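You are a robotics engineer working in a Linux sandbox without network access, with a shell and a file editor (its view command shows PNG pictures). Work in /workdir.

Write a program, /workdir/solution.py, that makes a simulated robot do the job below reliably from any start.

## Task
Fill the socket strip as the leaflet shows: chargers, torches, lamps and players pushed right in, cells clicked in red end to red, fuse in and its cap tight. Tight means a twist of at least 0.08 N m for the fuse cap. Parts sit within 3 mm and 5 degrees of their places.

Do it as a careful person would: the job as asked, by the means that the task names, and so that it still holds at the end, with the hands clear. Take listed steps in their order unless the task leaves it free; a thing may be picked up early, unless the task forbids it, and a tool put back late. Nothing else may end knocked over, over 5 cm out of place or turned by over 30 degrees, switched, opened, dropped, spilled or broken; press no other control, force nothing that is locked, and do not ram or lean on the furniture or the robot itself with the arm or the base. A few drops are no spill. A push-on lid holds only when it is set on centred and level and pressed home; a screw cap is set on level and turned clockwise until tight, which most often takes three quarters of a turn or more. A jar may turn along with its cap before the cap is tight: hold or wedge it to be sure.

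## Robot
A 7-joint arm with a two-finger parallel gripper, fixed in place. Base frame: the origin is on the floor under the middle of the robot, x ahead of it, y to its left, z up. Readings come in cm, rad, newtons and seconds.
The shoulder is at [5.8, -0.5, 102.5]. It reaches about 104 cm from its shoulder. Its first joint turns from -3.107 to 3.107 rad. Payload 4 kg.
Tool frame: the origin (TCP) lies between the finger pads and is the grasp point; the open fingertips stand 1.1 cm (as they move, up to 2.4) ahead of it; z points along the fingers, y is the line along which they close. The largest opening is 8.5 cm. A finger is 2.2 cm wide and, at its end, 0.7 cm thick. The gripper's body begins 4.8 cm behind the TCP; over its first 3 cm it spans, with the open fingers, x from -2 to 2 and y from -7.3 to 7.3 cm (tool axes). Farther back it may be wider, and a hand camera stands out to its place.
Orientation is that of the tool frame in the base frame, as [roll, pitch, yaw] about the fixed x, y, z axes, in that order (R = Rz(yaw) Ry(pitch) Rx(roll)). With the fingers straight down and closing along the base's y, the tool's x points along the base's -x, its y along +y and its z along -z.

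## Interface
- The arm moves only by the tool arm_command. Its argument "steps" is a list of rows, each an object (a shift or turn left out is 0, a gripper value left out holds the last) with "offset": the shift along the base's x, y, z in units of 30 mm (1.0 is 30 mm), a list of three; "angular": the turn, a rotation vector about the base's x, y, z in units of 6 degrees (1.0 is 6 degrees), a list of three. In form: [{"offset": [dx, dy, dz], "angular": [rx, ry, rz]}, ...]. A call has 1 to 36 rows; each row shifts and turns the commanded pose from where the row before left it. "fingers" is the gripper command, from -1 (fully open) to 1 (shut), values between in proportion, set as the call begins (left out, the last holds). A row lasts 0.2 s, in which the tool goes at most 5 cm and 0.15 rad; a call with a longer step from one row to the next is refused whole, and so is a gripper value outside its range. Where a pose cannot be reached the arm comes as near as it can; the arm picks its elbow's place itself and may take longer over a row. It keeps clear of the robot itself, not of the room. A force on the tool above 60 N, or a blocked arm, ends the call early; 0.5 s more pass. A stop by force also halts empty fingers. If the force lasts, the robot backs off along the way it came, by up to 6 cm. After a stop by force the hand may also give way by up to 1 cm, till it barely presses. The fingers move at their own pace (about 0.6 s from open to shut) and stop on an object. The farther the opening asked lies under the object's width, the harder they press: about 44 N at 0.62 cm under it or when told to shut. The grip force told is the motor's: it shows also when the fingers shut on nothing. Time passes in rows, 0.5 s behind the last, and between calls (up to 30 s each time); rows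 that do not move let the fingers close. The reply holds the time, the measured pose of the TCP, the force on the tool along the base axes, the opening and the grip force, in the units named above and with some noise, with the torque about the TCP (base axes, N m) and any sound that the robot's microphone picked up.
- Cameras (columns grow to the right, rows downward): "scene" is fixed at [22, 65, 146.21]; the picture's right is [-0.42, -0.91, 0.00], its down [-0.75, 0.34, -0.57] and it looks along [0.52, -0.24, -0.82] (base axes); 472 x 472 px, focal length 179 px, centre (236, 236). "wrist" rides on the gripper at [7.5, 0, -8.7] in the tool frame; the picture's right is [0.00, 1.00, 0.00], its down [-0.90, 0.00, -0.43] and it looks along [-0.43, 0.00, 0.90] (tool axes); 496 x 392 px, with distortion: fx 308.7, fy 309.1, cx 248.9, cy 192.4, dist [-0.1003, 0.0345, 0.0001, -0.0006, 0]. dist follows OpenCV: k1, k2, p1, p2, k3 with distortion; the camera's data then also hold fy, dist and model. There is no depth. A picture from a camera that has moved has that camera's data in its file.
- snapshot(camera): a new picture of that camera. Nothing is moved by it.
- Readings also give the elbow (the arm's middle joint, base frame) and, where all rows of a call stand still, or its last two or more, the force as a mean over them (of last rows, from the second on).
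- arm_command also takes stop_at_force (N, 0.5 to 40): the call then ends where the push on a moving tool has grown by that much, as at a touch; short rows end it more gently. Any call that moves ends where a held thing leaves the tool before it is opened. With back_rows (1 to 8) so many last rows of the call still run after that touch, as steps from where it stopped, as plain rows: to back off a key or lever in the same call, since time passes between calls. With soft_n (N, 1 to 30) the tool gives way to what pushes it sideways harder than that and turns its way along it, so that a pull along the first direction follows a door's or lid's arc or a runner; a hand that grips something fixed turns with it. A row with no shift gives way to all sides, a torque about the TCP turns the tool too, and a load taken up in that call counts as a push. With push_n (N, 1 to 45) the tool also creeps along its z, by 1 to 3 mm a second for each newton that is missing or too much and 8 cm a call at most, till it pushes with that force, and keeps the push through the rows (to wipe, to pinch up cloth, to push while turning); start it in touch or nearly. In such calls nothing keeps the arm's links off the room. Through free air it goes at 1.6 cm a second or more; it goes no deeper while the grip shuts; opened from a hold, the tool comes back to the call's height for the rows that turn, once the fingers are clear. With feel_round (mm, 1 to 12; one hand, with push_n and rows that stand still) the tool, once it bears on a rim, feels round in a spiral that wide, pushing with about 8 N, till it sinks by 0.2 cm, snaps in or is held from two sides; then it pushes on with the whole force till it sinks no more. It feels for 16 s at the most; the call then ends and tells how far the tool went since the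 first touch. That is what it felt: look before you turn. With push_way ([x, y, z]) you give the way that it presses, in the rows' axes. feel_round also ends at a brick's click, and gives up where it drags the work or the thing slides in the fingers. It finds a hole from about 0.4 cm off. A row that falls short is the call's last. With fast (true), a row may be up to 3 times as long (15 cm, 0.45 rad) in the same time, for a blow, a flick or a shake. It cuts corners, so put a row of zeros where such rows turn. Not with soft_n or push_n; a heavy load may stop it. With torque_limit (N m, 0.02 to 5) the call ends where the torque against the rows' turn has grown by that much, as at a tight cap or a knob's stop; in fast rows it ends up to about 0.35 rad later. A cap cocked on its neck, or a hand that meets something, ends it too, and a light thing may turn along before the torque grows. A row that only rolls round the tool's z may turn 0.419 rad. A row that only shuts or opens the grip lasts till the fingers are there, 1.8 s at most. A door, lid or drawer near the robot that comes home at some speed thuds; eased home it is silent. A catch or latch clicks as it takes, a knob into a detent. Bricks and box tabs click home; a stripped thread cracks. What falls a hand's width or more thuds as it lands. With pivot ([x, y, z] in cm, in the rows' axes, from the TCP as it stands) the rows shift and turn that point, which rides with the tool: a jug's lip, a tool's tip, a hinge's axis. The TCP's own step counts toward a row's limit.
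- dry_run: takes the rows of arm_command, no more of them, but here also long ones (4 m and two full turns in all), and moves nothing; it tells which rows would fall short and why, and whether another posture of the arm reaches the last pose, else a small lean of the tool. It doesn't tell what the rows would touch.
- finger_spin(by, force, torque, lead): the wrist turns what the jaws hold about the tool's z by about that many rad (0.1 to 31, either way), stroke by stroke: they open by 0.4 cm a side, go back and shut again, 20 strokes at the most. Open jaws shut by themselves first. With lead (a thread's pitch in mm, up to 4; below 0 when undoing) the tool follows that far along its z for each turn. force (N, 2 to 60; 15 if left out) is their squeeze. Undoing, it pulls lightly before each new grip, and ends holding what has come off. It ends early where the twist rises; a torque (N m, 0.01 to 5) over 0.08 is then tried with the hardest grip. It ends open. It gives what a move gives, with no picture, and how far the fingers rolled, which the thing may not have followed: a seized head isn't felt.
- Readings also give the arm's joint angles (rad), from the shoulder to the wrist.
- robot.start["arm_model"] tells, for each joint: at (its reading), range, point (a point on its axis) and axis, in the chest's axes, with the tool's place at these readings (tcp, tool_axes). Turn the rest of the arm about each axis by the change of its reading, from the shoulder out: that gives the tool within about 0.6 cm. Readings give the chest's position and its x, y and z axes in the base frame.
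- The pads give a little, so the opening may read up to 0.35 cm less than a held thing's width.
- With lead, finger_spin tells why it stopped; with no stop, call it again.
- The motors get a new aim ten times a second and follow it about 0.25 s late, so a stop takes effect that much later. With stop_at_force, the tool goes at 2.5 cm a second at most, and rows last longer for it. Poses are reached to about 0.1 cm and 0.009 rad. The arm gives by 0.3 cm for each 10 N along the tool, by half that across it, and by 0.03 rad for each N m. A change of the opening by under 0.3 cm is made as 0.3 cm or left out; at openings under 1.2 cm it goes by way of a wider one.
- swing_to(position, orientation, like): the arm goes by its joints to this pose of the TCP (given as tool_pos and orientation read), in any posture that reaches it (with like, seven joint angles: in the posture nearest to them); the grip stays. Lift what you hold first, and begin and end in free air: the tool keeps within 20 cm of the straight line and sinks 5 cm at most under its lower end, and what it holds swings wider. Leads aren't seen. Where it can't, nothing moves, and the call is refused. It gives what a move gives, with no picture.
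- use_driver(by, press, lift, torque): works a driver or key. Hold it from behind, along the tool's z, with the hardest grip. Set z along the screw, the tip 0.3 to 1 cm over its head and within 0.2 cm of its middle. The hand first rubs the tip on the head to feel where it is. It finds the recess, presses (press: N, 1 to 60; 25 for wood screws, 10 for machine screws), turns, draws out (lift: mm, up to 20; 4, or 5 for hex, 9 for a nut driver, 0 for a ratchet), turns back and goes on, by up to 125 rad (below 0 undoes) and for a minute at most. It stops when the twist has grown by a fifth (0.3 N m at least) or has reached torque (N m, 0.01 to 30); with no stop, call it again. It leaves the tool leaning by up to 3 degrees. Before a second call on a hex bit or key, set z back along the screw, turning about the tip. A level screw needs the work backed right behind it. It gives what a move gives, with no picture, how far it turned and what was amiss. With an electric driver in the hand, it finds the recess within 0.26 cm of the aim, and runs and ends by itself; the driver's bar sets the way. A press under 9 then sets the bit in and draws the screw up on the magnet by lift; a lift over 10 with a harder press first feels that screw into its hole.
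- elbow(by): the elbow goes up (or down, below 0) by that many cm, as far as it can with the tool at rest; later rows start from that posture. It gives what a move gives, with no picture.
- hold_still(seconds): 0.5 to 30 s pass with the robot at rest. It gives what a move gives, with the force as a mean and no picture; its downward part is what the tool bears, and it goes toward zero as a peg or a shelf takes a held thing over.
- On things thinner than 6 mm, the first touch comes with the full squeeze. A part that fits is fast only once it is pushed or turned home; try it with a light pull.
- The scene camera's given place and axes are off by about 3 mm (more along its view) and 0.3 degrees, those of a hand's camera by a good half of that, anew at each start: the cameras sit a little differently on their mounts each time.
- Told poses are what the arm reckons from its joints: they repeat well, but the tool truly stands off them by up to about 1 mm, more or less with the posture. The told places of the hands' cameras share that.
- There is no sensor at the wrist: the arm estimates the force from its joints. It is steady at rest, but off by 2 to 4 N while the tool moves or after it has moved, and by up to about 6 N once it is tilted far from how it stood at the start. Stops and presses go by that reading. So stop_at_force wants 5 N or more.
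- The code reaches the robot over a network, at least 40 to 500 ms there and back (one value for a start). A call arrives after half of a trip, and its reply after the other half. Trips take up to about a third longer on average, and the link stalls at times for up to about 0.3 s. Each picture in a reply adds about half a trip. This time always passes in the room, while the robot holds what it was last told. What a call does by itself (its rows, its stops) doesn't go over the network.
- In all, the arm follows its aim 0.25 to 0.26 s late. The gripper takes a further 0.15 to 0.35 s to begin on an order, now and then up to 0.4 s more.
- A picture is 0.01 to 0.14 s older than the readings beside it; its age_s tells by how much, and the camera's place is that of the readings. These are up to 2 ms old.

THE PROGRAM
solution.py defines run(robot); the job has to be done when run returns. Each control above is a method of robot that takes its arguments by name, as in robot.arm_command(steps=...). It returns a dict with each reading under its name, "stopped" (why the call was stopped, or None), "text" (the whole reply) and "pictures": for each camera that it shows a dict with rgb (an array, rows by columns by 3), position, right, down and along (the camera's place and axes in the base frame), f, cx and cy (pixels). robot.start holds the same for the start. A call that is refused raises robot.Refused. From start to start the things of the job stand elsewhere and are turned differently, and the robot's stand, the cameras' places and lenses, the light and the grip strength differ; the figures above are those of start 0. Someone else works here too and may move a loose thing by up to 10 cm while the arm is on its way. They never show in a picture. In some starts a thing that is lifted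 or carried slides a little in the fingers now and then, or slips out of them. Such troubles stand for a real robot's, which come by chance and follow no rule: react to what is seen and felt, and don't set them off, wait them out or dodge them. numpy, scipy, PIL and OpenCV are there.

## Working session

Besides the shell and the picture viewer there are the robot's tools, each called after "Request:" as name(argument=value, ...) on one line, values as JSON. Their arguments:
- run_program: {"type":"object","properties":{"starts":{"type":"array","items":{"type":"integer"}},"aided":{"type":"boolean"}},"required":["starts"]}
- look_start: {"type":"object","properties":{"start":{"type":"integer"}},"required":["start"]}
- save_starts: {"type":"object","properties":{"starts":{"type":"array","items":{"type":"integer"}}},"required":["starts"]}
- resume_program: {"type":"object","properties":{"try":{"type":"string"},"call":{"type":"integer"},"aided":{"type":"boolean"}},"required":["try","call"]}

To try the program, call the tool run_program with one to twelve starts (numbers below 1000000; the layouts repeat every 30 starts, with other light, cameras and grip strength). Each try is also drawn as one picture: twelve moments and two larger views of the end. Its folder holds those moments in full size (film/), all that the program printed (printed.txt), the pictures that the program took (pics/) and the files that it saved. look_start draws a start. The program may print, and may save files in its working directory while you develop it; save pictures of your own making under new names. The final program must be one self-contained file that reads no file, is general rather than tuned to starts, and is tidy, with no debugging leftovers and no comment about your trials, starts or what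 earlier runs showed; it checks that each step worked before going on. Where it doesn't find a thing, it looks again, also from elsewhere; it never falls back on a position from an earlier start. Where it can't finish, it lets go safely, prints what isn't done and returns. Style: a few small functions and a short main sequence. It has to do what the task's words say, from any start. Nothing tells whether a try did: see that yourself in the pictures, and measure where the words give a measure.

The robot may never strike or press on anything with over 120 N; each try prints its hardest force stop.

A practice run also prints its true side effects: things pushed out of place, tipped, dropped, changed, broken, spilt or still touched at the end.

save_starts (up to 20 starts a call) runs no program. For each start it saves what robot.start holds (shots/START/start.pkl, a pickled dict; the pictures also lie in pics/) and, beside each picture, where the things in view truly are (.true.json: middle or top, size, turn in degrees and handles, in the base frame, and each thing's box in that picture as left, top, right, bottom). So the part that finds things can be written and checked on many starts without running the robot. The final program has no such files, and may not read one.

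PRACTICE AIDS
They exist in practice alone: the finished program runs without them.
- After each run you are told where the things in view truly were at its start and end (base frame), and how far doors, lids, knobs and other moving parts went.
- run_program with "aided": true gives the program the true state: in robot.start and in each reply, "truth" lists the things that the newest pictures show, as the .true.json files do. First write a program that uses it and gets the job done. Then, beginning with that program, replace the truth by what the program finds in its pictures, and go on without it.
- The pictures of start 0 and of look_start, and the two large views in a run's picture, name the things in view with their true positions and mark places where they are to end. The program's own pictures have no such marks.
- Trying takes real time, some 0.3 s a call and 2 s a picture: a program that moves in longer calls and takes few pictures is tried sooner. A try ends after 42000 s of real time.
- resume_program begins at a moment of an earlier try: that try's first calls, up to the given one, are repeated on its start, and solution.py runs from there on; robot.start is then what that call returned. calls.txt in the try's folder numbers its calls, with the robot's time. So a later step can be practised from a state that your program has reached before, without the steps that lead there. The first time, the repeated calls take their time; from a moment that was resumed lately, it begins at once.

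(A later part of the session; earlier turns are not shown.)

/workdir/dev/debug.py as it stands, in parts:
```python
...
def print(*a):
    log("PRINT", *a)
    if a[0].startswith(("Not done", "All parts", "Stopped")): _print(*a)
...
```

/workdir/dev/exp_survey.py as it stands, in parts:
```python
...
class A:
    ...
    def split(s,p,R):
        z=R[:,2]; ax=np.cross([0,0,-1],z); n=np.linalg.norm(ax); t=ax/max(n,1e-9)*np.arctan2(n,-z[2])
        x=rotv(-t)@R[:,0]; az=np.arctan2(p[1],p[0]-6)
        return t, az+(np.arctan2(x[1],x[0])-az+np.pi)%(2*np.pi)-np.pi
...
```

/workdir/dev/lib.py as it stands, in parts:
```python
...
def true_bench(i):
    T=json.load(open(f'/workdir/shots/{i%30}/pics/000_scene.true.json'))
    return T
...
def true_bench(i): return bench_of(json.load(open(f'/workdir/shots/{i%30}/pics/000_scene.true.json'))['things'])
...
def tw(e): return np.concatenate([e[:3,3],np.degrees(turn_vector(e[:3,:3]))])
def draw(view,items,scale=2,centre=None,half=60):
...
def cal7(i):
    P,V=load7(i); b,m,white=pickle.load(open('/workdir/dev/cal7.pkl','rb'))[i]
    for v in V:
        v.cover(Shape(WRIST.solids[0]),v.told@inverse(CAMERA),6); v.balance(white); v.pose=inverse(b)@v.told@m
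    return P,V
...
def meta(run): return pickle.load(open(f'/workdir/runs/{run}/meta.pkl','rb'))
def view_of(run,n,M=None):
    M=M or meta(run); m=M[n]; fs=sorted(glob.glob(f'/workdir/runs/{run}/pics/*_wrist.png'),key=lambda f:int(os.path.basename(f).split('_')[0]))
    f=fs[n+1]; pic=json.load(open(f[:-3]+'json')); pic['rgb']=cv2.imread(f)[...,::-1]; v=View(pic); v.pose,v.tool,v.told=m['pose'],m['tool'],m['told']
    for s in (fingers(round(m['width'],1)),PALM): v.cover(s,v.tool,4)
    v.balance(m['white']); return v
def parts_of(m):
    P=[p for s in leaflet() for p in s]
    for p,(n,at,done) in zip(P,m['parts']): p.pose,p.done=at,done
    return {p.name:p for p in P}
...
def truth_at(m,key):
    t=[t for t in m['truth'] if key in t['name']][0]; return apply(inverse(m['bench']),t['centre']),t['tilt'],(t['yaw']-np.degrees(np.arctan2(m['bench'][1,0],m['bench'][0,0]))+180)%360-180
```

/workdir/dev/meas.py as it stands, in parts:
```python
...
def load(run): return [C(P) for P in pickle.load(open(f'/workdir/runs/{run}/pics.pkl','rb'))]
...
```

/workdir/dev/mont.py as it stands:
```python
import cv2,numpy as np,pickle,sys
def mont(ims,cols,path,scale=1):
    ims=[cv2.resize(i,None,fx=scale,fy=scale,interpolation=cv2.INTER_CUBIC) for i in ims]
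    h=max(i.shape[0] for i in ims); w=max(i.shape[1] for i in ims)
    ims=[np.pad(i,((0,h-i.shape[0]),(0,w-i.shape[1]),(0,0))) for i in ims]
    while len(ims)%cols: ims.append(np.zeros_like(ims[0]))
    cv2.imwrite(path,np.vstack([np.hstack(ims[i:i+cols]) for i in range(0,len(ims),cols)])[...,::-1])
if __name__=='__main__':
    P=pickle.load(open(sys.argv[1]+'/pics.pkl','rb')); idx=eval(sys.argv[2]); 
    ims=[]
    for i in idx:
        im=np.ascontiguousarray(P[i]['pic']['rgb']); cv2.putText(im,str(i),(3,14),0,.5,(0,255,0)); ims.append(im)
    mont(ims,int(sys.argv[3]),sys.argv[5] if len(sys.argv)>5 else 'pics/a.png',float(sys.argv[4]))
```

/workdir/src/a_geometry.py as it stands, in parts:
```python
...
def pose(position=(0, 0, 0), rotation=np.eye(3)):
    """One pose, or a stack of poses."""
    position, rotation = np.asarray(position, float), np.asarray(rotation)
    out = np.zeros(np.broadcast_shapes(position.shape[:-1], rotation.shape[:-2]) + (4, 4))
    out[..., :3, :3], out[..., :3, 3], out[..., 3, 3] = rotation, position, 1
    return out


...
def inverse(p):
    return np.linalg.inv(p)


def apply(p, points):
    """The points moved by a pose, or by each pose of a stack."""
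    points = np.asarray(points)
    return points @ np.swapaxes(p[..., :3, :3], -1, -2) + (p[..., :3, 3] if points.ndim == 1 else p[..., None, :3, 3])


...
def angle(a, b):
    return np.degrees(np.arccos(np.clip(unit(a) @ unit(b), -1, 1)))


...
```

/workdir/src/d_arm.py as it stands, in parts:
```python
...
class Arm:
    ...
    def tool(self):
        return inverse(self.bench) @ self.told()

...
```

```bash
cd /workdir && cat dev/lib.py dev/debug.py dev/build.py dev/resume.py; ls dev; ls runs
```

```text
import sys,glob,pickle,time,json
sys.path.insert(0,'/workdir/dev')
for f in sorted(glob.glob('/workdir/src/*.py')): exec(compile(open(f).read(),f,'exec'))
from mont import mont
np.set_printoptions(precision=2,suppress=True,linewidth=170)
def true_bench(i):
    T=json.load(open(f'/workdir/shots/{i%30}/pics/000_scene.true.json'))
    return T
def bench_of(things):
    ref={'pink':-3.6,'blue':-8.6,'orange':-18.6,'green':-28.6}
    for t in things:
        c=t['name'].split()[0]
        if c in ref and t['tilt']==0: return pose(t['centre'][:2]+[73])@spun(Z,t['yaw'])@pose([-ref[c],8.5,0])
def true_bench(i): return bench_of(json.load(open(f'/workdir/shots/{i%30}/pics/000_scene.true.json'))['things'])
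def start_offset(i):
    s=pickle.load(open(f'/workdir/shots/{i}/start.pkl','rb'))
    tool=pose(s['tool_pos'],Rotation.from_euler('xyz',s['orientation']).as_matrix())
    return s['pictures']['wrist']['position']-(tool@CAMERA)[:3,3]
def load7(i):
    P=pickle.load(open(f'/workdir/runs/007_start{i}/pics.pkl','rb')); off=start_offset(i); V=[]
    for p in P:
        v=View(p['pic']); v.pose=v.told=pose(-off)@v.told; v.cover(fingers(8.5),v.told@inverse(CAMERA),6); V.append(v)
    return P,V
def tw(e): return np.concatenate([e[:3,3],np.degrees(turn_vector(e[:3,:3]))])
def draw(view,items,scale=2,centre=None,half=60):
    im=np.uint8(view.rgb.clip(0,255)); x0=y0=0
    if centre is not None:
        c=view.project(np.array(centre,float)); x0,y0=int(c[0])-half,int(c[1])-half
        im=cv2.warpAffine(im,np.float32([[1,0,-x0],[0,1,-y0]]),(2*half,2*half))
    im=cv2.resize(im,None,fx=scale,fy=scale,interpolation=cv2.INTER_CUBIC)
    for shape,at in items:
        if at is None: continue
        pts=shape.outline(apply(inverse(at),view.pose[:3,3]))[0]
        for p in (view.project(apply(at,pts))-[x0,y0]+.5)*scale-.5:
            if abs(p).max()<5000: cv2.circle(im,(int(p[0]*8),int(p[1]*8)),6,(0,255,0),-1,cv2.LINE_AA,3)
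    return im
def truth_of(P):
    T={}
    for p in P[:5]:
        B=pose(p['o']+[0,0,73],p['B'])
        for t in p['truth']:
            n=t['name']; k='cell' if 'rechargeable' in n else 'cap' if 'cap' in n else n.split()[0]
            c=apply(inverse(B),t['centre']); L=T.setdefault(k,[])
            L[:]=[x for x in L if k=='cell' and np.linalg.norm(x[0]-c)>1]+[(c,t['tilt'],(t['yaw']-np.degrees(np.arctan2(B[1,0],B[0,0]))+180)%360-180)]
    return T
def cal7(i):
    P,V=load7(i); b,m,white=pickle.load(open('/workdir/dev/cal7.pkl','rb'))[i]
    for v in V:
        v.cover(Shape(WRIST.solids[0]),v.told@inverse(CAMERA),6); v.balance(white); v.pose=inverse(b)@v.told@m
    return P,V
import os
def meta(run): return pickle.load(open(f'/workdir/runs/{run}/meta.pkl','rb'))
def view_of(run,n,M=None):
    M=M or meta(run); m=M[n]; fs=sorted(glob.glob(f'/workdir/runs/{run}/pics/*_wrist.png'),key=lambda f:int(os.path.basename(f).split('_')[0]))
    f=fs[n+1]; pic=json.load(open(f[:-3]+'json')); pic['rgb']=cv2.imread(f)[...,::-1]; v=View(pic); v.pose,v.tool,v.told=m['pose'],m['tool'],m['told']
    for s in (fingers(round(m['width'],1)),PALM): v.cover(s,v.tool,4)
    v.balance(m['white']); return v
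def parts_of(m):
    P=[p for s in leaflet() for p in s]
    for p,(n,at,done) in zip(P,m['parts']): p.pose,p.done=at,done
    return {p.name:p for p in P}
def ground_of(P,*without):
    h=FURNITURE.copy()
    for p in P.values():
        if p.pose is not None and p.name not in without: pile(h,p.kind.shape,p.pose)
    return h
def truth_at(m,key):
    t=[t for t in m['truth'] if key in t['name']][0]; return apply(inverse(m['bench']),t['centre']),t['tilt'],(t['yaw']-np.degrees(np.arctan2(m['bench'][1,0],m['bench'][0,0]))+180)%360-180


# ================= development logging (not part of the final program)
import pickle, time, traceback
np.set_printoptions(precision=2, suppress=True, linewidth=200)
LOG = open("log.txt", "w"); META = []; TRUTH = {}; STATE = {}
_print = print
def log(*a):
    c = STATE.get("cell"); t = c.arm.reply.get("time_s", 0) if c else 0
    _print("%4.0f" % t, *a, file=LOG); LOG.flush()
def print(*a):
    log("PRINT", *a)
    if a[0].startswith(("Not done", "All parts", "Stopped")): _print(*a)
def tw(e): return np.concatenate([e[:3, 3], np.degrees(turn_vector(e[:3, :3]))])
def describe(at):
    return "%s lean %.0f slant %.0f yaw %.0f" % (at[:3, 3], angle(at[:3, 2], -Z), 90 - angle(at[:3, 1], Z), np.degrees(np.arctan2(at[1, 0], at[0, 0])))
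def true_err(c, part, at):
    if at is None: return ""
    mid = apply(at, part.kind.shape.middle); key = "rechargeable" if part.name.startswith("cell") else "fuse cap" if part.name == "fuse cap" else part.name.split()[0]
    T = [t for t in TRUTH.get("last") or [] if (t["name"] == "fuse" if part.name == "fuse" else t["name"].startswith(key))]
    s = "at %s tilt %.0f" % (mid, angle(at[:3, 2], Z))
    if not T: return s
    t = min(T, key=lambda t: np.linalg.norm(apply(inverse(c.arm.bench), t["centre"]) - mid))
    return s + " err %s true tilt %d" % (mid - apply(inverse(c.arm.bench), t["centre"]), t["tilt"])
class Spy:
    def __init__(s, robot): s.robot, s.start, s.Refused, s.n = robot, robot.start, robot.Refused, 0
    def __getattr__(s, name):
        def call(**kw):
            r = getattr(s.robot, name)(**kw); s.n += 1
            if r.get("truth") is not None:
                TRUTH["last"] = r["truth"] + [t for t in TRUTH.get("last") or [] if t["name"] not in [u["name"] for u in r["truth"]]]
            known = ('stopped','text','time_s','tool_pos','orientation','ft_force','ft_torque','width','finger_force','joint angles','elbow','pictures','truth','chest position','chest axes',"joints allow a turn about the tool's z of",'mean force','stops so far')
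            more = {k: v for k, v in r.items() if k not in known and 'stopped' not in k}
            if name != "snapshot" and (r["stopped"] or more or "push_n" in kw or "torque_limit" in kw):
                log("      #%d" % s.n, name, "z %.2f" % (r["tool_pos"][2] - STATE["cell"].arm.bench[2, 3]), "F", r["ft_force"], "Tz", r["ft_torque"][2], "w", r["width"], (r["stopped"] or "")[:70], str(more or "").replace("the tool went since the first touch", "went")[:330])
            return r
        return call
def wrap(cls, name, after=None, before=None):
    if not hasattr(cls, name): return
    old = getattr(cls, name)
    def new(self, *a, **k):
        memo = before(self, *a, **k) if before else None; t = time.process_time()
        r = old(self, *a, **k); STATE["cpu"] = time.process_time() - t
        if after: after(self, r, memo, *a, **k)
        return r
    setattr(cls, name, new)
def saw(c, v, memo, *a):
    META.append(dict(call=c.robot.n, pose=v.pose, tool=v.tool, told=v.told, width=c.arm.width, white=c.white, bench=c.arm.bench, mount=c.mount, truth=TRUTH.get("last"),
                     parts=[(p.name, p.pose, p.done) for p in c.parts], shift=c.camera_shift, held=c.held and c.held.name, in_hand=c.in_hand)); v.number = len(META) - 1
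    pickle.dump(META, open("meta.pkl", "wb"))
wrap(Workcell, "__init__", lambda c, r, m, *a: STATE.update(cell=c))
wrap(Workcell, "look", saw)
wrap(Workcell, "calibrate", lambda c, r, m, *a: log("bench", tw(c.arm.bench), "mount", tw(c.mount), "white", c.white))
wrap(Workcell, "find", lambda c, r, m, part, views: log("  find", part.name, "%.2f" % r, true_err(c, part, part.pose), "views", [v.number for v in views][-2:]))
wrap(Workcell, "advance", None, lambda c, part: log("== FIT", part.name, "#%d" % c.robot.n))
wrap(Workcell, "survey", None, lambda c: log("== SURVEY #%d" % c.robot.n))
wrap(Arm, "swing", lambda a, r, m, goal: log("  swing", r, describe(goal), m, "->", a.reply["joint angles"]), lambda a, goal: a.reply["joint angles"])
_follow = Arm.follow
def follow(a, poses, **o):
    r = _follow(a, poses, **o)
    if r and "stop_at_force" in o: log("      lag", (a.tool - a.aim)[:3, 3], "%.1f" % swing_angle(a.tool, a.aim), np.array(a.reply["joint angles"]))
    return r
Arm.follow = follow
def describe_err(c): return true_err(c, c.held, c.arm.tool @ c.in_hand)
wrap(Workcell, "see_hold", lambda c, r, m: log("  hold %.2f" % r, "moved", np.concatenate([apply(c.in_hand, c.held.kind.shape.middle) - apply(m, c.held.kind.shape.middle), tw(c.in_hand @ inverse(m))[3:]]), "w", c.arm.width, true_err(c, c.held, META[-1]["tool"] @ c.in_hand), "view", len(META) - 1), lambda c: c.in_hand)
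wrap(Planner, "first_move", lambda p, r, m, at, goal, *a: log("  plan", describe(r[0]), "w", r[1], "-> goal" if np.allclose(r[2], goal) else "-> %s" % tw(r[2]), "%.1fs" % STATE["cpu"]))
wrap(Workcell, "carry", lambda c, r, m, *a: log("  put", describe(r)))
_run = run
def run(robot):
    try: _run(Spy(robot))
    except Exception: log(traceback.format_exc()); raise
    log("END cpu %.0f" % time.process_time())
def restored(robot, run_dir, view):
    m = pickle.load(open("/workdir/runs/%s/meta.pkl" % run_dir, "rb"))[view]; steps = leaflet()
    start = dict(robot.start); s0 = pickle.load(open("/workdir/shots/%d/start.pkl" % (int(run_dir.split("start")[1]) % 30), "rb"))
    spy = Spy(robot); spy.start = {**s0, **start, "pictures": s0["pictures"]}
    c = Workcell(spy, [p for s in steps for p in s]); c.arm.bench, c.mount, c.white, c.unknown_height = m["bench"], m["mount"], m["white"], 0
    c.camera_shift = m.get("shift", pose(-(s0["pictures"]["wrist"]["position"] - (pose(s0["tool_pos"], Rotation.from_euler("xyz", s0["orientation"]).as_matrix()) @ CAMERA)[:3, 3])))
    for p, (n, at, done) in zip(c.parts, m["parts"]):
        p.pose, p.done = at, done
        if n == m["held"] and not done and not c.held: c.held, c.in_hand, c.held_width = p, m["in_hand"], round(m["width"], 1)
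    return c, steps
def say(c, tag=""):
    r = c.arm.reply; _print(tag, c.arm.tool[:3, 3], "F", r["ft_force"], "T", r["ft_torque"], "w", r["width"], r.get("heard", ""), (r["stopped"] or "")[:60])

def part_named(c, name): return next(p for p in c.parts if p.name == name)
def force(c):
    c.arm.reply = c.robot.hold_still(seconds=0.6); return c.arm.bench[:3, :3].T @ c.arm.reply["ft_force"]
import glob,sys
s=''.join(open(f).read() for f in sorted(glob.glob('/workdir/src/*.py')))
for extra in sys.argv[1:]: s+=open(f'/workdir/dev/{extra}.py').read()
open('/workdir/solution.py','w').write(s); compile(s,'solution.py','exec'); print(len(s.splitlines()),'lines')
ba0.py
build.py
cal5.npy
cal7.pkl
cams0.pkl
cams1.pkl
cams2.pkl
cams3.pkl
cams4.pkl
cams5.pkl
cams6.pkl
cams7.pkl
cams8.pkl
cams9.pkl
col0.py
col1.py
cols.pkl
debug.py
dimfit.py
e1.py
e2.py
e3.py
e4.py
e5.py
e6.py
e7.py
e8.py
exp_survey.py
fit1.py
fit2.py
fit3.py
hist.py
holds.py
lib.py
meas.py
mk.sh
mont.py
sec.py
t1.py
t2.py
t3.py
t4.py
x.py
x0.py
x1.py
002_start1
004_start1
005_start1
006_start1
007_start0
007_start1
007_start2
007_start3
007_start4
007_start5
007_start6
007_start7
007_start8
007_start9
008_start1
009_start1
010_start1
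011_start1
012_start1
013_start1
014_start1
015_start1
016_start1
017_start1
018_start1
019_start2
019_start3
019_start6
019_start8
020_start2
021_start2
022_start2cat: dev/resume.py: No such file or directory
```

View /workdir/start0/pics/000_scene.png

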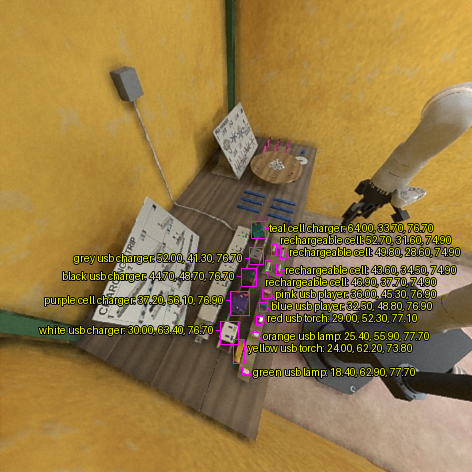

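```bash
cd /workdir && cat dev/holds.py dev/sec.py dev/hist.py dev/mont.py dev/x.py; ls runs/019_start2 | head; ls runs/019_start2/pics | wc -l; df -h /workdir | tail -1
```

```text
import sys,re,numpy as np
# first in-hand measurement after each pick; prints only the notable ones
n=0
for run in sys.argv[1:]:
    first=False
    for l in open(f'/workdir/runs/{run}/log.txt'):
        if '== FIT' in l: name=l.split('FIT')[1].split('#')[0].strip()
        if '  plan' in l: first=True; plan=re.search(r'lean (\d+).*w (\S+)',l).groups()
        if '  hold' in l and first:
            first=False; n+=1; v=[np.array(x.split(),float) for x in re.findall(r'\[([^\]]*)\]',l)]; t=[int(x) for x in re.findall(r'tilt (\d+)',l)]
            if len(v)>2 and (abs(v[0][:3]).max()>.15 or abs(v[0][4])>2.5 or abs(v[2]).max()>.2 or (abs(t[0]-t[1])>2 and 'cell' not in name)):
                print(run[4:],name,plan,'score',l.split()[2],'moved',v[0][[0,2,4]],'err',v[2],'tilt',t,'v',l.split()[-1])
print(n,'picks')
import sys,re
# sec.py RUN name [maxlines] [skip regex]: the log sections of one part
L=open(f'/workdir/runs/{sys.argv[1]}/log.txt').read().splitlines(); on=False; out=[]
skip=sys.argv[4] if len(sys.argv)>4 else 'lag'
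for l in L:
    if '== FIT' in l: on=sys.argv[2] in l
    if on and not re.search(skip,l) and not ('  find' in l and sys.argv[2] not in l):
        l=re.sub(r"stopped in row (\d+): the force on the tool changed.*?ask\S*","TOUCH",l); l=re.sub(r"stopped in row \d+: it sank and bears again.*?sides;","SANK",l)
        out.append(re.sub(r' +',' ',l.replace('arm_command','').replace('true tilt','tt'))[:170])
a,_,b=(sys.argv[3] if len(sys.argv)>3 else '60').rpartition(':')
print('\n'.join(out[int(a or 0):int(b)]))
import pickle,sys,numpy as np
np.set_printoptions(precision=1,suppress=True)
M=pickle.load(open(sys.argv[1]+'/meta.pkl','rb')); B=np.linalg.inv(M[-1]['bench']); last={}
for i,m in enumerate(M):
    for t in m['truth'] or []:
        if sys.argv[2] in t['name']:
            c=(B@[*t['centre'],1])[:3]
            if t['name'] not in last or np.abs(c-last[t['name']]).max()>.15: print('view',i,'call',m['call'],t['name'],c,t['tilt'],t['yaw'],'tool',m['tool'][:3,3])
            last[t['name']]=c
import cv2,numpy as np,pickle,sys
def mont(ims,cols,path,scale=1):
    ims=[cv2.resize(i,None,fx=scale,fy=scale,interpolation=cv2.INTER_CUBIC) for i in ims]
    h=max(i.shape[0] for i in ims); w=max(i.shape[1] for i in ims)
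    ims=[np.pad(i,((0,h-i.shape[0]),(0,w-i.shape[1]),(0,0))) for i in ims]
    while len(ims)%cols: ims.append(np.zeros_like(ims[0]))
    cv2.imwrite(path,np.vstack([np.hstack(ims[i:i+cols]) for i in range(0,len(ims),cols)])[...,::-1])
if __name__=='__main__':
    P=pickle.load(open(sys.argv[1]+'/pics.pkl','rb')); idx=eval(sys.argv[2]); 
    ims=[]
    for i in idx:
        im=np.ascontiguousarray(P[i]['pic']['rgb']); cv2.putText(im,str(i),(3,14),0,.5,(0,255,0)); ims.append(im)
    mont(ims,int(sys.argv[3]),sys.argv[5] if len(sys.argv)>5 else 'pics/a.png',float(sys.argv[4]))
def run(robot):
    c, steps = restored(robot, "019_start2", 22); a = c.arm
    c.see_hold(); goal = pose([HOLDER_X, STRIP_Y, 4.3]); tool = min((goal @ t @ inverse(c.in_hand) for t in c.held.kind.twins), key=lambda t: swing_angle(t, a.aim))
    for dx, dy in [(x, 0) for x in (.6, .3, -.3, -.15, .15)] + [(0, y) for y in (-.3, .3, 0)]:
        t = pose([dx, dy, 0]) @ tool
        a.move(raised(t, 1.0), 0.5); a.move(raised(t, .8), 0.2); f0 = force(c); a.commanded = a.told(); out = []
        for h in (0.3, 0, -0.3):
            a.move(raised(t, h), 0.1); f = force(c) - f0; out.append("%s F%s" % ((a.tool - tool)[:3, 3], f.round()))
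        _print(dx, dy, " | ".join(out), a.heard)
    def show(tag):
        _print(tag, (a.tool - tool)[:3, 3], tw(a.tool @ inverse(tool))[3:], "F", (a.bench[:3, :3].T @ a.reply["ft_force"]).round(), "w", a.width, a.heard, str(a.reply["stopped"])[:60], a.reply["time_s"])
    for f in (4, 6, 8, 12, 16, 2):
        a.call(a.robot.arm_command, None, steps=[{}] * 5, push_n=f, push_way=[0, 0, -1]); show(f); c.look(); _print(describe_err(c))
calls.txt
film
film.png
log.txt
meta.pkl
pics
printed.txt
solution.py
718
/dev/vda        252G  2.3G   79G   3% /
```

```bash
cd /workdir && python dev/holds.py 019_start2 019_start3 019_start6 019_start8; cat > /tmp/a.py <<'E'
exec(open('/workdir/dev/lib.py').read())
for run in ['019_start2','019_start3','019_start6','019_start8']:
    M=meta(run); print(run,[(i,m['held'].split()[0]) for i,m in enumerate(M) if m['held']].__len__(), M[30]['truth'][0])
E
python /tmp/a.py
```

```text
start2 fuse cap ('3', '2.6') score 0.71 moved [-0.06 -0.02 -0.04] err [0.06 0.01 0.15] tilt [0, 3] v 45
start2 fuse cap ('10', '2.6') score 0.64 moved [-0.01  0.01 -0.04] err [-0.01 -0.04  0.08] tilt [0, 3] v 77
start2 white charger ('10', '5.2') score 0.55 moved [ 0.21  1.37 -5.68] err [-0.04 -0.03  0.16] tilt [95, 95] v 100
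start2 white charger ('50', '5.2') score 0.41 moved [0.11 0.25 6.79] err [ 0.03  0.03 -0.23] tilt [7, 1] v 104
start2 cell 2 ('0', '1.4') score 0.52 moved [-0.12  0.16 -2.94] err [ 0.01 -0.02 -0.08] tilt [87, 9] v 117
start2 green lamp ('0', '2.0') score 0.47 moved [ 0.4  -0.52 -0.57] err [-0.44 -0.02  0.55] tilt [0, 0] v 137
start2 blue player ('0', '2.5') score 0.60 moved [-0.07  0.15  3.32] err [ 0.04 -0.01 -0.07] tilt [3, 0] v 144
start2 blue player ('10', '2.5') score 0.59 moved [-0.14  0.27  6.15] err [ 0.08  0.01 -0.25] tilt [6, 0] v 162
start2 pink player ('10', '1.2') score 0.64 moved [ 0.25  0.24 -7.74] err [-0.07  0.24 -0.12] tilt [8, 0] v 265
start2 yellow torch ('4', '6.9') score 0.54 moved [ 0.18  0.18 12.51] err [-0.05 -0.01  0.09] tilt [90, 87] v 316
start2 yellow torch ('59', '2.1') score 0.29 moved [ -0.87  -0.36 -37.59] err [ 0.4  -0.15  0.71] tilt [37, 5] v 321
start2 yellow torch ('60', '2.1') score 0.35 moved [-0.57  0.25 -6.78] err [ 0.28 -0.   -0.01] tilt [7, 5] v 355
start3 fuse cap ('4', '2.6') score 0.57 moved [-0.03  0.01 -0.08] err [-0.03 -0.03 -0.09] tilt [0, 4] v 22
start3 fuse cap ('0', '2.6') score 0.58 moved [-0.24  0.29  7.06] err [ 0.11 -0.13 -0.31] tilt [7, 0] v 31
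start3 red torch ('1', '2.1') score 0.36 moved [ 0.22 -0.56  4.08] err [-0.31  0.02  0.49] tilt [4, 0] v 101
start3 green lamp ('10', '2.0') score 0.38 moved [  0.87  -0.05 -15.36] err [-0.92  0.08 -0.13] tilt [16, 0] v 108
start3 green lamp ('40', '2.0') score 0.21 moved [-0.2  -0.55 23.44] err [-0.38  0.04  0.5 ] tilt [23, 0] v 132
start3 green lamp ('10', '1.8') score 0.71 moved [ 0.16  0.06 -9.7 ] err [-0.09  0.2  -0.01] tilt [99, 95] v 148
start3 green lamp ('41', '1.8') score 0.56 moved [ 0.39  0.1  12.59] err [-0.11  0.02  0.07] tilt [13, 1] v 153
start3 green lamp ('40', '1.8') score 0.60 moved [ 0.07  0.19 11.61] err [-0.14  0.07 -0.14] tilt [12, 0] v 178
start3 green lamp ('30', '1.8') score 0.56 moved [  0.52  -0.09 -10.86] err [ 0.15  0.1  -0.49] tilt [11, 1] v 201
start3 green lamp ('40', '2.0') score 0.50 moved [ -0.16   0.19 -22.15] err [-0.28  0.06 -0.05] tilt [22, 0] v 220
start3 green lamp ('40', '2.0') score 0.53 moved [ -0.16   0.21 -19.99] err [-0.35  0.1  -0.12] tilt [20, 0] v 240
start3 green lamp ('39', '1.8') score 0.61 moved [1.000e-02 2.300e-01 1.119e+01] err [-0.22  0.02 -0.23] tilt [11, 1] v 260
start3 green lamp ('39', '1.8') score 0.59 moved [ 0.51 -0.22 12.26] err [-0.01  0.01  0.43] tilt [13, 2] v 294
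start3 orange lamp ('11', '2.0') score 0.49 moved [ 0.5   0.04 -5.73] err [0.45 0.14 0.42] tilt [6, 0] v 315
start3 pink player ('9', '1.2') score 0.57 moved [  0.09   0.1  -12.47] err [-0.08  0.09 -0.46] tilt [12, 2] v 337
start3 yellow torch ('55', '2.1') score 0.26 moved [ -0.41   0.66 -22.48] err [ 0.71  0.04 -0.35] tilt [23, 1] v 360
start3 yellow torch ('57', '2.1') score 0.33 moved [ -0.79   0.44 -14.41] err [ 0.86  0.05 -0.01] tilt [14, 2] v 379
start3 yellow torch ('52', '6.9') score 0.55 moved [-0.16  0.59 22.39] err [-0.32  0.36 -0.36] tilt [90, 88] v 398
start3 yellow torch ('55', '2.1') score 0.28 moved [ -0.23   0.45 -23.12] err [ 0.43  0.03 -0.21] tilt [23, 0] v 407
start3 yellow torch ('54', '2.1') score 0.29 moved [ -0.29  -0.91 -17.82] err [-0.28  0.08  0.92] tilt [18, 3] v 429
start6 fuse ('10', '0.6') score 0.42 moved [ -0.95  -0.09 -11.32] err [-0.63 -0.81  0.  ] tilt [11, 2] v 18
start6 fuse cap ('6', '2.6') score 0.59 moved [-0.05 -0.08  0.09] err [-0.02  0.05  0.04] tilt [0, 4] v 35
start6 teal charger ('0', '6.8') score 0.65 moved [-0.02 -0.04 -0.1 ] err [0.04 0.09 0.22] tilt [90, 90] v 70
start6 cell 1 ('1', '1.4') score 0.58 moved [-0.06 -0.12 -0.22] err [-0.12  0.07  0.21] tilt [90, 7] v 82
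start6 cell 4 ('0', '1.4') score 0.55 moved [ 0.11 -0.45 -2.88] err [-0.01  0.02  0.5 ] tilt [93, 11] v 94
start6 pink player ('40', '2.5') score 0.56 moved [-0.08 -0.08 -0.02] err [-0.23  0.09  0.15] tilt [0, 0] v 205
start6 yellow torch ('46', '2.1') score 0.50 moved [-0.09  0.5  10.16] err [-0.56  0.04 -0.25] tilt [10, 1] v 229
start6 yellow torch ('20', '2.1') score 0.36 moved [ 3.800e-01  1.000e-02 -2.258e+01] err [-0.07  0.41  0.14] tilt [22, 1] v 234
start6 yellow torch ('36', '2.0') score 0.50 moved [ 0.22 -0.32 -5.63] err [0.42 0.01 0.13] tilt [6, 1] v 254
start6 yellow torch ('10', '2.1') score 0.36 moved [-0.83  0.17 -9.7 ] err [ 0.03 -0.73 -0.22] tilt [10, 1] v 259
start6 yellow torch ('10', '2.1') score 0.42 moved [ -0.3   -1.11 -21.17] err [ 0.06 -0.42  1.18] tilt [21, 1] v 284
start8 fuse ('0', '0.6') score 0.50 moved [ -0.08   0.67 -31.22] err [ 0.03 -0.07 -0.61] tilt [31, 2] v 18
start8 fuse cap ('41', '2.6') score 0.75 moved [1.900e-01 2.000e-02 2.244e+01] err [0.1  0.07 0.24] tilt [22, 2] v 23
start8 blue player ('1', '1.2') score 0.71 moved [-0.11  0.3   3.22] err [-0.   -0.09 -0.2 ] tilt [3, 1] v 81
start8 green lamp ('0', '2.0') score 0.46 moved [ 0.24 -0.48  2.18] err [-0.28 -0.05  0.61] tilt [2, 0] v 85
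start8 orange lamp ('0', '2.0') score 0.41 moved [0.06 0.04 0.28] err [-0.21 -0.05  0.14] tilt [0, 1] v 181
125 picks
019_start2 89 {'name': 'black usb charger', 'centre': [41.6, -44.7, 76.7], 'size': [5.2, 4.8, 5.9], 'yaw': -135.0, 'tilt': 0, 'foot_top_z': [73.7, 79.6]}
019_start3 133 {'name': 'black usb charger', 'centre': [48.2, 38.0, 76.7], 'size': [5.2, 4.8, 5.9], 'yaw': -45.0, 'tilt': 0, 'foot_top_z': [73.7, 79.6]}
019_start6 53 {'name': 'black usb charger', 'centre': [55.3, 38.0, 76.7], 'size': [5.2, 4.8, 5.9], 'yaw': -45.0, 'tilt': 0, 'foot_top_z': [73.7, 79.6]}
019_start8 21 {'name': 'black usb charger', 'centre': [48.2, 31.0, 76.7], 'size': [5.2, 4.8, 5.9], 'yaw': -45.0, 'tilt': 0, 'foot_top_z': [73.7, 79.6]}
```

```bash
cd /workdir && cat > /tmp/a.py <<'E'
exec(open('/workdir/dev/lib.py').read())
ims=[]
for run,ns in [('019_start2',[137,162,265,321]),('019_start3',[31,101,108,153]),('019_start6',[18,234,259]),('019_start8',[18,23,85,181])]:
    M=meta(run)
    for n in ns:
        m=M[n]; v=view_of(run,n,M); P=parts_of(m); sh=P[m['held']].kind.shape; at=v.tool@m['in_hand']
        im=draw(v,[(sh,at)],2,apply(at,sh.middle),70); cv2.putText(im,f"{run[4:]} {n} {m['held']}",(3,14),0,.5,(0,255,0)); ims.append(im)
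mont(ims,5,'/workdir/pics/a.png')
E
python /tmp/a.py
```

```text
(no output)
```

View /workdir/pics/a.png

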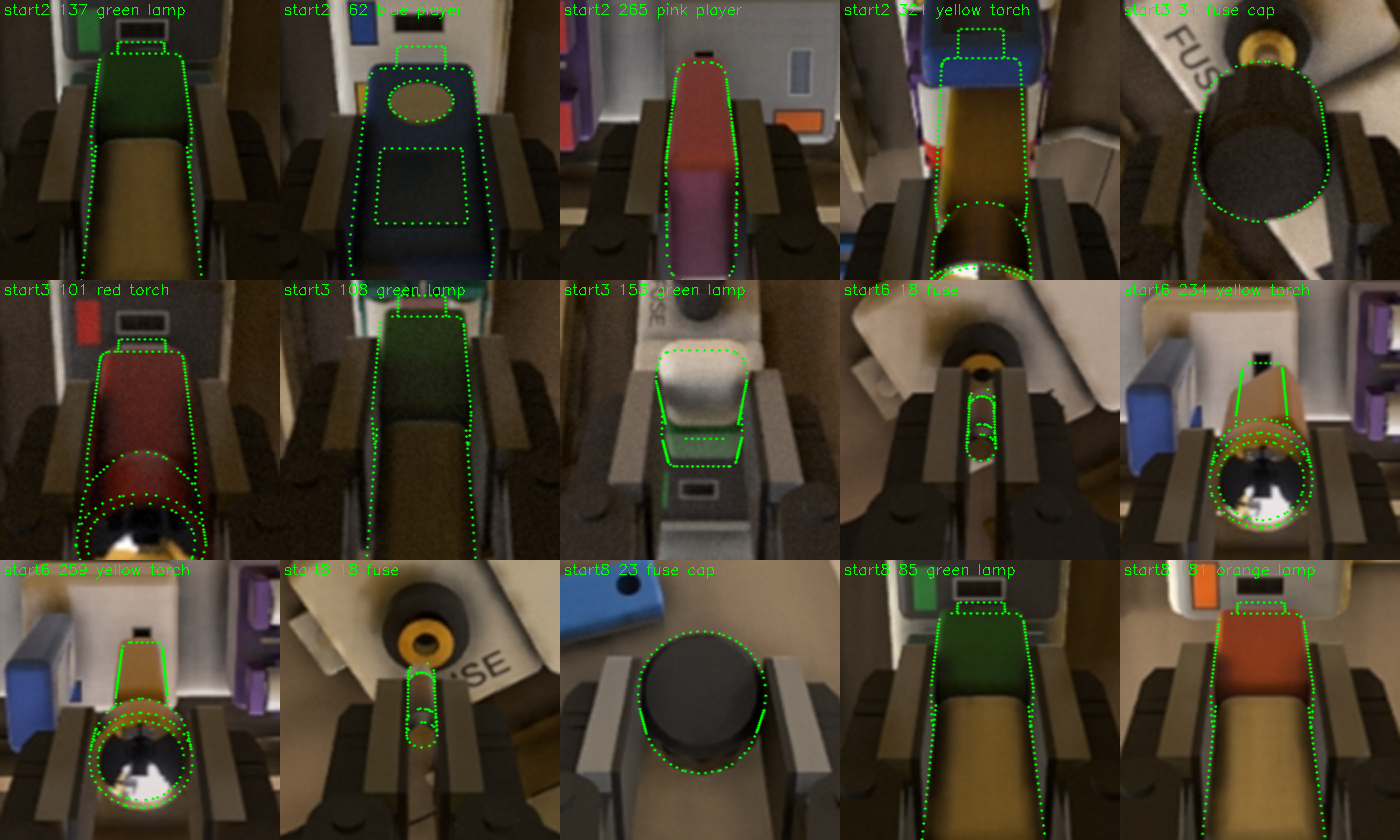

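```bash
cd /workdir && cat > dev/slides.py <<'E'
exec(open('/workdir/dev/lib.py').read())
def tr(m,name,mid):
    key="rechargeable" if name.startswith("cell") else "fuse cap" if name=="fuse cap" else name.split()[0]
    T=[t for t in m['truth'] or [] if (t['name']=='fuse' if name=='fuse' else t['name'].startswith(key))]
    if not T: return None
    t=min(T,key=lambda t:np.linalg.norm(apply(inverse(m['bench']),t['centre'])-mid)); return apply(inverse(m['bench']),t['centre']),t['tilt']
if __name__=='__main__':
  for run in sys.argv[1:]:
    M=meta(run); n=0
    for i,m in enumerate(M):
        if m['held'] and not M[i-1]['held']:
            P=parts_of(m); p=P[m['held']]; sh=p.kind.shape
            b=tr(M[i-1],p.name,p.middle); at=m['tool']@m['in_hand']; a=tr(m,p.name,apply(at,sh.middle))
            if a is None or b is None: continue
            g=p.pose@inverse(m['in_hand'])
            e0=g[:3,:3].T@(b[0]-p.middle); e1=m['tool'][:3,:3].T@(a[0]-apply(at,sh.middle)); n+=1
            tilt=angle(at[:3,2],Z)
            if abs(e1[[0,2]]).max()>.17 or (abs(tilt-a[1])>2.5 and 'cell' not in p.name): print(run[4:],i,p.name,'before',e0,'held',e1,'tilt0 %.0f/%d'%(angle(p.pose[:3,2],Z),b[1]),'tilt %.0f/%d'%(tilt,a[1]),'down',m['tool'][2,[0,2]]*-1)
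    print(n)
E
python dev/slides.py 017_start1 019_start2 019_start3 019_start6 019_start8
```

```text
start1 22 fuse cap before [-0.01  0.08 -0.02] held [ 0.01 -0.06 -0.17] tilt0 4/0 tilt 0/1 down [-0.  1.]
start1 182 orange lamp before [ -0.18 -15.01  -0.12] held [-0.02 -0.01 -0.19] tilt0 0/0 tilt 0/0 down [-0.17  0.98]
start1 222 yellow torch before [-0.3  -0.12  0.14] held [-0.34  0.09  0.15] tilt0 99/94 tilt 0/2 down [0.77 0.64]
15
start2 45 fuse cap before [-0.08  0.02  0.1 ] held [-0.03 -0.05  0.13] tilt0 3/0 tilt 0/3 down [-0.  1.]
start2 77 fuse cap before [-0.02  0.11  0.02] held [-0.01  0.04  0.09] tilt0 1/0 tilt 0/3 down [-0.18  0.98]
start2 100 white charger before [ 0.03 -0.05  0.06] held [ 0.25 -0.06  1.53] tilt0 90/90 tilt 90/95 down [0.17 0.99]
start2 205 red torch before [ 0.06 -0.11  0.1 ] held [ 0.02 -0.17  0.14] tilt0 86/85 tilt 0/3 down [-0.76  0.64]
start2 316 yellow torch before [-0.04  0.01  0.29] held [0.13 0.02 0.28] tilt0 87/85 tilt 90/87 down [0. 1.]
start2 321 yellow torch before [-0.22  0.06  0.08] held [-0.17  0.15  0.07] tilt0 89/85 tilt 0/5 down [0.5  0.87]
start2 355 yellow torch before [-0.35  0.05  0.04] held [-0.34  0.02  0.1 ] tilt0 90/85 tilt 0/5 down [0.5  0.87]
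31
start3 22 fuse cap before [-0.   -0.05 -0.07] held [-0.04  0.05 -0.08] tilt0 4/0 tilt 0/4 down [0.01 1.  ]
start3 77 cell 2 before [-0.1   0.01 -0.06] held [-0.2  -0.08 -0.11] tilt0 91/8 tilt 90/9 down [0.01 1.  ]
start3 81 cell 3 before [ 0.09  0.1  -0.02] held [ 0.22  0.09 -0.09] tilt0 90/8 tilt 90/8 down [-0.  1.]
start3 85 cell 4 before [-0.08 -0.   -0.09] held [-0.18 -0.07 -0.11] tilt0 91/8 tilt 90/8 down [0. 1.]
start3 148 green lamp before [0.21 0.08 0.09] held [ 0.36 -0.09  0.05] tilt0 85/90 tilt 90/95 down [-0.  1.]
start3 153 green lamp before [0.25 0.06 0.12] held [ 0.27 -0.02  0.05] tilt0 91/90 tilt 0/1 down [-0.77  0.64]
start3 197 green lamp before [-0.   -0.01 -0.1 ] held [-0.14  0.05 -0.18] tilt0 101/103 tilt 90/92 down [0.17 0.99]
start3 201 green lamp before [ 0.05 -0.02 -0.05] held [ 0.02  0.12 -0.2 ] tilt0 90/90 tilt 0/1 down [0.86 0.5 ]
start3 294 green lamp before [ 0.13  0.08 -0.07] held [ 0.17 -0.01  0.05] tilt0 89/90 tilt 0/2 down [-0.77  0.64]
start3 315 orange lamp before [-0.02  0.02 -0.12] held [-0.02  0.14  0.37] tilt0 1/0 tilt 0/0 down [-0.18  0.98]
start3 322 yellow torch before [-0.1   0.1  -0.03] held [ 0.19  0.05 -0.05] tilt0 87/85 tilt 90/88 down [-0.34  0.94]
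start3 337 pink player before [-0.21  0.   -0.31] held [-0.22  0.09 -0.25] tilt0 39/41 tilt 0/2 down [0.5  0.87]
start3 398 yellow torch before [0.07 0.01 0.17] held [0.25 0.03 0.15] tilt0 91/89 tilt 90/88 down [0.18 0.98]
start3 425 yellow torch before [ 0.03  0.13 -0.17] held [ 0.11  0.02 -0.24] tilt0 86/85 tilt 90/89 down [-0.34  0.94]
start3 429 yellow torch before [ 0.08  0.04 -0.11] held [-0.07 -0.07  0.02] tilt0 84/85 tilt 0/3 down [0.5  0.87]
49
start6 35 fuse cap before [ 0.04 -0.09  0.03] held [-0.1  -0.03 -0.05] tilt0 4/0 tilt 0/4 down [-0.18  0.98]
start6 70 teal charger before [-0.07  0.09  0.14] held [ 0.02 -0.1   0.18] tilt0 90/90 tilt 90/90 down [0. 1.]
start6 82 cell 1 before [-0.05 -0.01  0.01] held [-0.18 -0.12  0.06] tilt0 91/8 tilt 90/7 down [-0.    0.97]
start6 98 blue player before [-0.13  0.02  0.11] held [-0.18  0.02  0.04] tilt0 1/0 tilt 0/0 down [-0.18  0.98]
start6 205 pink player before [-0.15 -0.07  0.12] held [-0.    0.09  0.19] tilt0 0/0 tilt 0/0 down [-0.64  0.77]
start6 229 yellow torch before [0.04 0.03 0.06] held [ 0.18  0.04 -0.06] tilt0 85/85 tilt 0/1 down [0.65 0.76]
28
start8 53 cell 1 before [ 0.01 -0.01  0.09] held [-0.14  0.02  0.17] tilt0 90/8 tilt 90/9 down [0. 1.]
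start8 61 cell 3 before [ 0.03 -0.02  0.1 ] held [-0.12  0.01  0.19] tilt0 91/8 tilt 90/13 down [0. 1.]
start8 77 cell 4 before [0.09 0.02 0.07] held [ 0.05 -0.04  0.19] tilt0 90/32 tilt 90/27 down [0. 1.]
start8 181 orange lamp before [-0.07  0.05  0.16] held [-0.14  0.05  0.18] tilt0 0/0 tilt 0/1 down [0. 1.]
start8 186 pink player before [ 0.   -0.08  0.2 ] held [-0.04 -0.04  0.22] tilt0 0/0 tilt 0/0 down [-0.18  0.98]
17
```

```bash
cd /workdir
grep -h "find .* torch" runs/019_start*/log.txt | awk '{$1="";print}' | sed 's/true tilt/tt/; s/  */ /g' | head -0; for r in 2 3 6 8; do echo == $r; grep -h "find .* torch" runs/019_start$r/log.txt | sed 's/true tilt/tt/; s/  */ /g; s/find //' | awk 'NR%4==1' | cut -c1-120 | head -14; done
```

```text
== 2
 57 red torch 0.71 at [-15.48 -12.56 0.77] tilt 85 err [-0.03 0.01 0.06] tt 85 views [13, 14]
 881 red torch 0.72 at [-15.47 -12.53 0.81] tilt 85 err [-0.02 0.04 0.1 ] tt 85 views [72, 73]
2003 red torch 0.70 at [-15.48 -12.56 0.78] tilt 86 err [-0.02 0.01 0.07] tt 85 views [157, 158]
2338 red torch 0.73 at [-15.41 -12.62 0.91] tilt 88 err [ 0.05 -0.05 0.19] tt 85 views [186, 187]
2590 red torch 0.73 at [-23.78 -9.91 2.4 ] tilt 87 err [-0.12 -0.03 -0.11] tt 89 views [212, 213]
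2657 yellow torch 0.57 at [-22.6 -4.53 1.43] tilt 93 err [0.06 0.11 0.72] tt 85 views [230, 231]
2699 red torch 0.71 at [-23.72 -9.88 2.55] tilt 89 err [-0.06 -0. 0.03] tt 89 views [240, 241]
2753 red torch 0.66 at [-23.74 -9.81 2.51] tilt 89 err [-0.08 0.06 -0. ] tt 89 views [252, 253]
2915 red torch 0.78 at [-23.72 -9.87 2.56] tilt 90 err [-0.07 0. 0.05] tt 89 views [279, 280]
2963 yellow torch 0.51 at [-22.69 -4.56 0.96] tilt 87 err [-0.03 0.08 0.25] tt 85 views [290, 291]
3013 yellow torch 0.43 at [-22.67 -4.62 0.9 ] tilt 87 err [-0.01 0.02 0.19] tt 85 views [302, 303]
3106 yellow torch 0.67 at [34.28 -1.12 0.95] tilt 89 err [-0.06 0.04 0.23] tt 85 views [318, 319]
3233 yellow torch 0.54 at [-15.95 -7.92 2.36] tilt 86 err [-0.01 -0.09 0.04] tt 85 views [337, 338]
3364 yellow torch 0.62 at [34.36 -1.23 1.05] tilt 90 err [-0.05 0.14 0.33] tt 85 views [352, 353]
== 3
 60 red torch 0.38 at [-13.64 -8.53 4.12] tilt 1 err [-0.02 0.06 0.05] tt 0 views [13, 14]
1148 red torch 0.54 at [-13.68 -8.54 4.12] tilt 1 err [-0.06 0.06 0.04] tt 0 views [98, 99]
1970 yellow torch 0.54 at [-16.34 -14.38 0.85] tilt 89 err [-0.11 0.09 0.08] tt 85 views [192, 193]
2656 yellow torch 0.54 at [-16.3 -14.39 0.83] tilt 88 err [-0.07 0.08 0.05] tt 85 views [275, 276]
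3129 yellow torch 0.58 at [34.36 -1.53 0.73] tilt 85 err [ 0.02 0.03 -0.05] tt 85 views [323, 324]
3448 yellow torch 0.55 at [-15.4 -9.73 2.28] tilt 88 err [-0.16 0.07 -0.09] tt 85 views [366, 367]
3608 yellow torch 0.54 at [-9.75 -7.03 2.44] tilt 91 err [-0.1 0.02 -0.13] tt 89 views [393, 394]
3824 yellow torch 0.48 at [ 2.12 -12.02 0.93] tilt 86 err [-0.04 0.06 0.15] tt 85 views [416, 417]
4094 yellow torch 0.58 at [-16.37 -8.44 2.46] tilt 88 err [-0.07 0.16 0.09] tt 85 views [442, 443]
4190 yellow torch 0.53 at [-15.99 -8.28 2.3 ] tilt 85 err [ 0.03 0.04 -0.08] tt 85 views [463, 464]
== 6
 54 red torch 0.65 at [-14.12 -12.94 0.74] tilt 85 err [-0.04 0.11 0.17] tt 85 views [13, 14]
 386 red torch 0.72 at [-14.13 -12.94 0.75] tilt 85 err [-0.05 0.1 0.18] tt 85 views [45, 46]
1093 red torch 0.68 at [-14.26 -12.81 1.21] tilt 90 err [-0.25 0.16 0.63] tt 85 views [115, 116]
1157 red torch 0.65 at [-14.76 -12.54 1.14] tilt 95 err [-0.11 0.22 0.56] tt 85 views [128, 129]
1245 yellow torch 0.56 at [-20.47 -15.1 0.6 ] tilt 90 err [-0.1 0.13 0.23] tt 90 views [147, 148]
1300 red torch 0.65 at [-15.07 -11.64 1.39] tilt 96 err [-0.21 0.06 0.81] tt 85 views [158, 159]
1353 red torch 0.68 at [-14.92 -11.61 0.99] tilt 90 err [-0.07 0.09 0.41] tt 85 views [170, 171]
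1422 yellow torch 0.56 at [-20.48 -15.1 0.59] tilt 89 err [-0.1 0.13 0.21] tt 90 views [188, 189]
1766 red torch 0.60 at [-15.04 -11.64 1.13] tilt 91 err [-0.18 0.06 0.55] tt 85 views [220, 221]
1854 yellow torch 0.41 at [-12.22 -8.26 4.12] tilt 27 err [-0.06 0.19 0.05] tt 27 views [231, 232]
1978 yellow torch 0.67 at [31.96 9.58 0.74] tilt 86 err [-0.02 0.1 0.16] tt 85 views [251, 252]
2165 yellow torch 0.66 at [-9.69 -5.02 2.8 ] tilt 95 err [-0. 0.11 0.03] tt 95 views [275, 276]
2285 yellow torch 0.59 at [-28.65 -12.11 1.92] tilt 108 err [-0.15 0.07 0.04] tt 109 views [292, 293]
2362 yellow torch 0.58 at [-28.58 -12.17 1.94] tilt 108 err [-0.07 0.01 0.06] tt 109 views [304, 305]
== 8
 54 red torch 0.65 at [-15.91 -4.74 1.18] tilt 89 err [-0.06 -0.05 0.5 ] tt 85 views [13, 14]
 864 red torch 0.67 at [-15.95 -4.74 1.04] tilt 89 err [-0.1 -0.05 0.36] tt 85 views [86, 87]
 943 yellow torch 0.37 at [4.29 6.59 9.58] tilt 21 err [27.93 15.09 5.6 ] tt 0 views [105, 106]
 982 red torch 0.69 at [-16.31 -4.62 0.93] tilt 83 err [-0.03 -0.07 0.25] tt 85 views [115, 116]
1032 red torch 0.63 at [-16.36 -4.67 0.84] tilt 84 err [-0.09 -0.12 0.16] tt 85 views [127, 128]
1098 yellow torch 0.36 at [4.26 6.64 9.63] tilt 20 err [27.9 15.13 5.65] tt 0 views [145, 146]
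1138 red torch 0.68 at [-16.31 -4.62 0.98] tilt 83 err [-0.03 -0.07 0.3 ] tt 85 views [155, 156]
1226 red torch 0.75 at [-16.29 -4.62 0.94] tilt 83 err [-0.02 -0.07 0.26] tt 85 views [176, 177]
1379 yellow torch 0.34 views [195, 196]
1435 yellow torch 0.33 views [211, 212]
1500 red torch 0.72 at [-16.27 -4.62 0.92] tilt 83 err [ 0. -0.07 0.24] tt 85 views [229, 230]
1537 yellow torch 0.37 at [-24.78 -9.16 2.16] tilt 94 err [-1.14 -0.67 -1.82] tt 0 views [239, 240]
1578 yellow torch 0.52 at [-26.5 -10.38 1.84] tilt 72 err [-2.87 -1.88 -2.14] tt 0 views [251, 252]
1631 yellow torch 0.35 at [ 4.26 7.3 10.08] tilt 26 err [27.9 15.79 6.09] tt 0 views [267, 268]
```

```bash
cd /workdir && grep -h " bench " runs/019_start*/log.txt runs/017_start1/log.txt; cat > /tmp/a.py <<'E'
exec(open('/workdir/dev/lib.py').read())
C=pickle.load(open('/workdir/dev/cal7.pkl','rb'))
for i in range(10): print(i,tw(inverse(true_bench(i))@C[i][0]),tw(C[i][1]))
ims=[]
for run,name,ns in [('019_start2','red torch',[186,187]),('019_start2','yellow torch',[318,319,352,353]),('019_start3','red torch',[98,99]),('019_start6','red torch',[158,159]),('019_start6','yellow torch',[231,232]),('019_start8','red torch',[176,177]),('019_start8','yellow torch',[238,239,251,252])]:
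    M=meta(run)
    for n in ns:
        m=M[n]; v=view_of(run,n,M); c,t,y=truth_at(m,name.split()[0])
        im=draw(v,[],3,c,52); cv2.putText(im,f"{run[4:]} {n} {t}",(3,14),0,.5,(0,255,0)); ims.append(im)
mont(ims,6,'/workdir/pics/a.png')
E
python /tmp/a.py
```

```text
  31 bench [  41.68  -44.62   73.08    0.02    0.01 -134.94] mount [-0.02 -0.01 -0.02  0.11  0.04  0.04] white [164.62 153.06 137.83]
  31 bench [ 48.21  38.16  73.03   0.     0.   -44.96] mount [ 0.04  0.02 -0.03 -0.21 -0.09  0.01] white [186.72 169.55 150.89]
  29 bench [ 55.28  38.18  73.23  -0.    -0.01 -44.95] mount [ 0.09 -0.03 -0.13 -0.1  -0.09 -0.05] white [174.85 156.08 140.5 ]
  29 bench [ 48.14  31.04  73.12  -0.01  -0.02 -44.89] mount [-0.12  0.2   0.17  0.26  0.2  -0.19] white [191.32 175.74 148.99]
  32 bench [ 51.73  34.59  72.94  -0.    -0.   -44.98] mount [ 0.21 -0.26  0.15  0.1   0.06  0.13] white [174.12 157.9  140.09]
0 [ 0.02  0.04  0.1   0.   -0.02  0.07] [-0.06  0.14 -0.38  0.22  0.31 -0.37]
1 [ 0.06  0.05 -0.04  0.   -0.01  0.01] [ 0.21 -0.24  0.15  0.1   0.07  0.13]
2 [ 0.   -0.01  0.11  0.    0.01  0.05] [-0.02  0.01 -0.03  0.15  0.05  0.04]
3 [-0.02  0.12  0.1   0.    0.   -0.02] [ 0.08  0.03 -0.11 -0.2  -0.22  0.07]
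4 [ 0.03  0.03 -0.01  0.    0.01 -0.04] [-0.06  0.12 -0.08 -0.04  0.32  0.16]
5 [ 0.11 -0.06  0.02  0.   -0.02 -0.05] [-0.08  0.08  0.16  0.04  0.07 -0.02]
6 [-0.04  0.12  0.19  0.    0.    0.07] [ 0.09 -0.07 -0.11 -0.14 -0.08 -0.08]
7 [-0.03  0.07  0.11  0.   -0.    0.05] [ 0.01  0.21 -0.09 -0.15 -0.16  0.01]
8 [ 0.03 -0.02 -0.12 -0.    0.01  0.08] [-0.09  0.06  0.36  0.08  0.16 -0.1 ]
9 [ 0.08 -0.    0.05  0.   -0.   -0.02] [ 0.25  0.02 -0.02  0.    0.2  -0.09]
```

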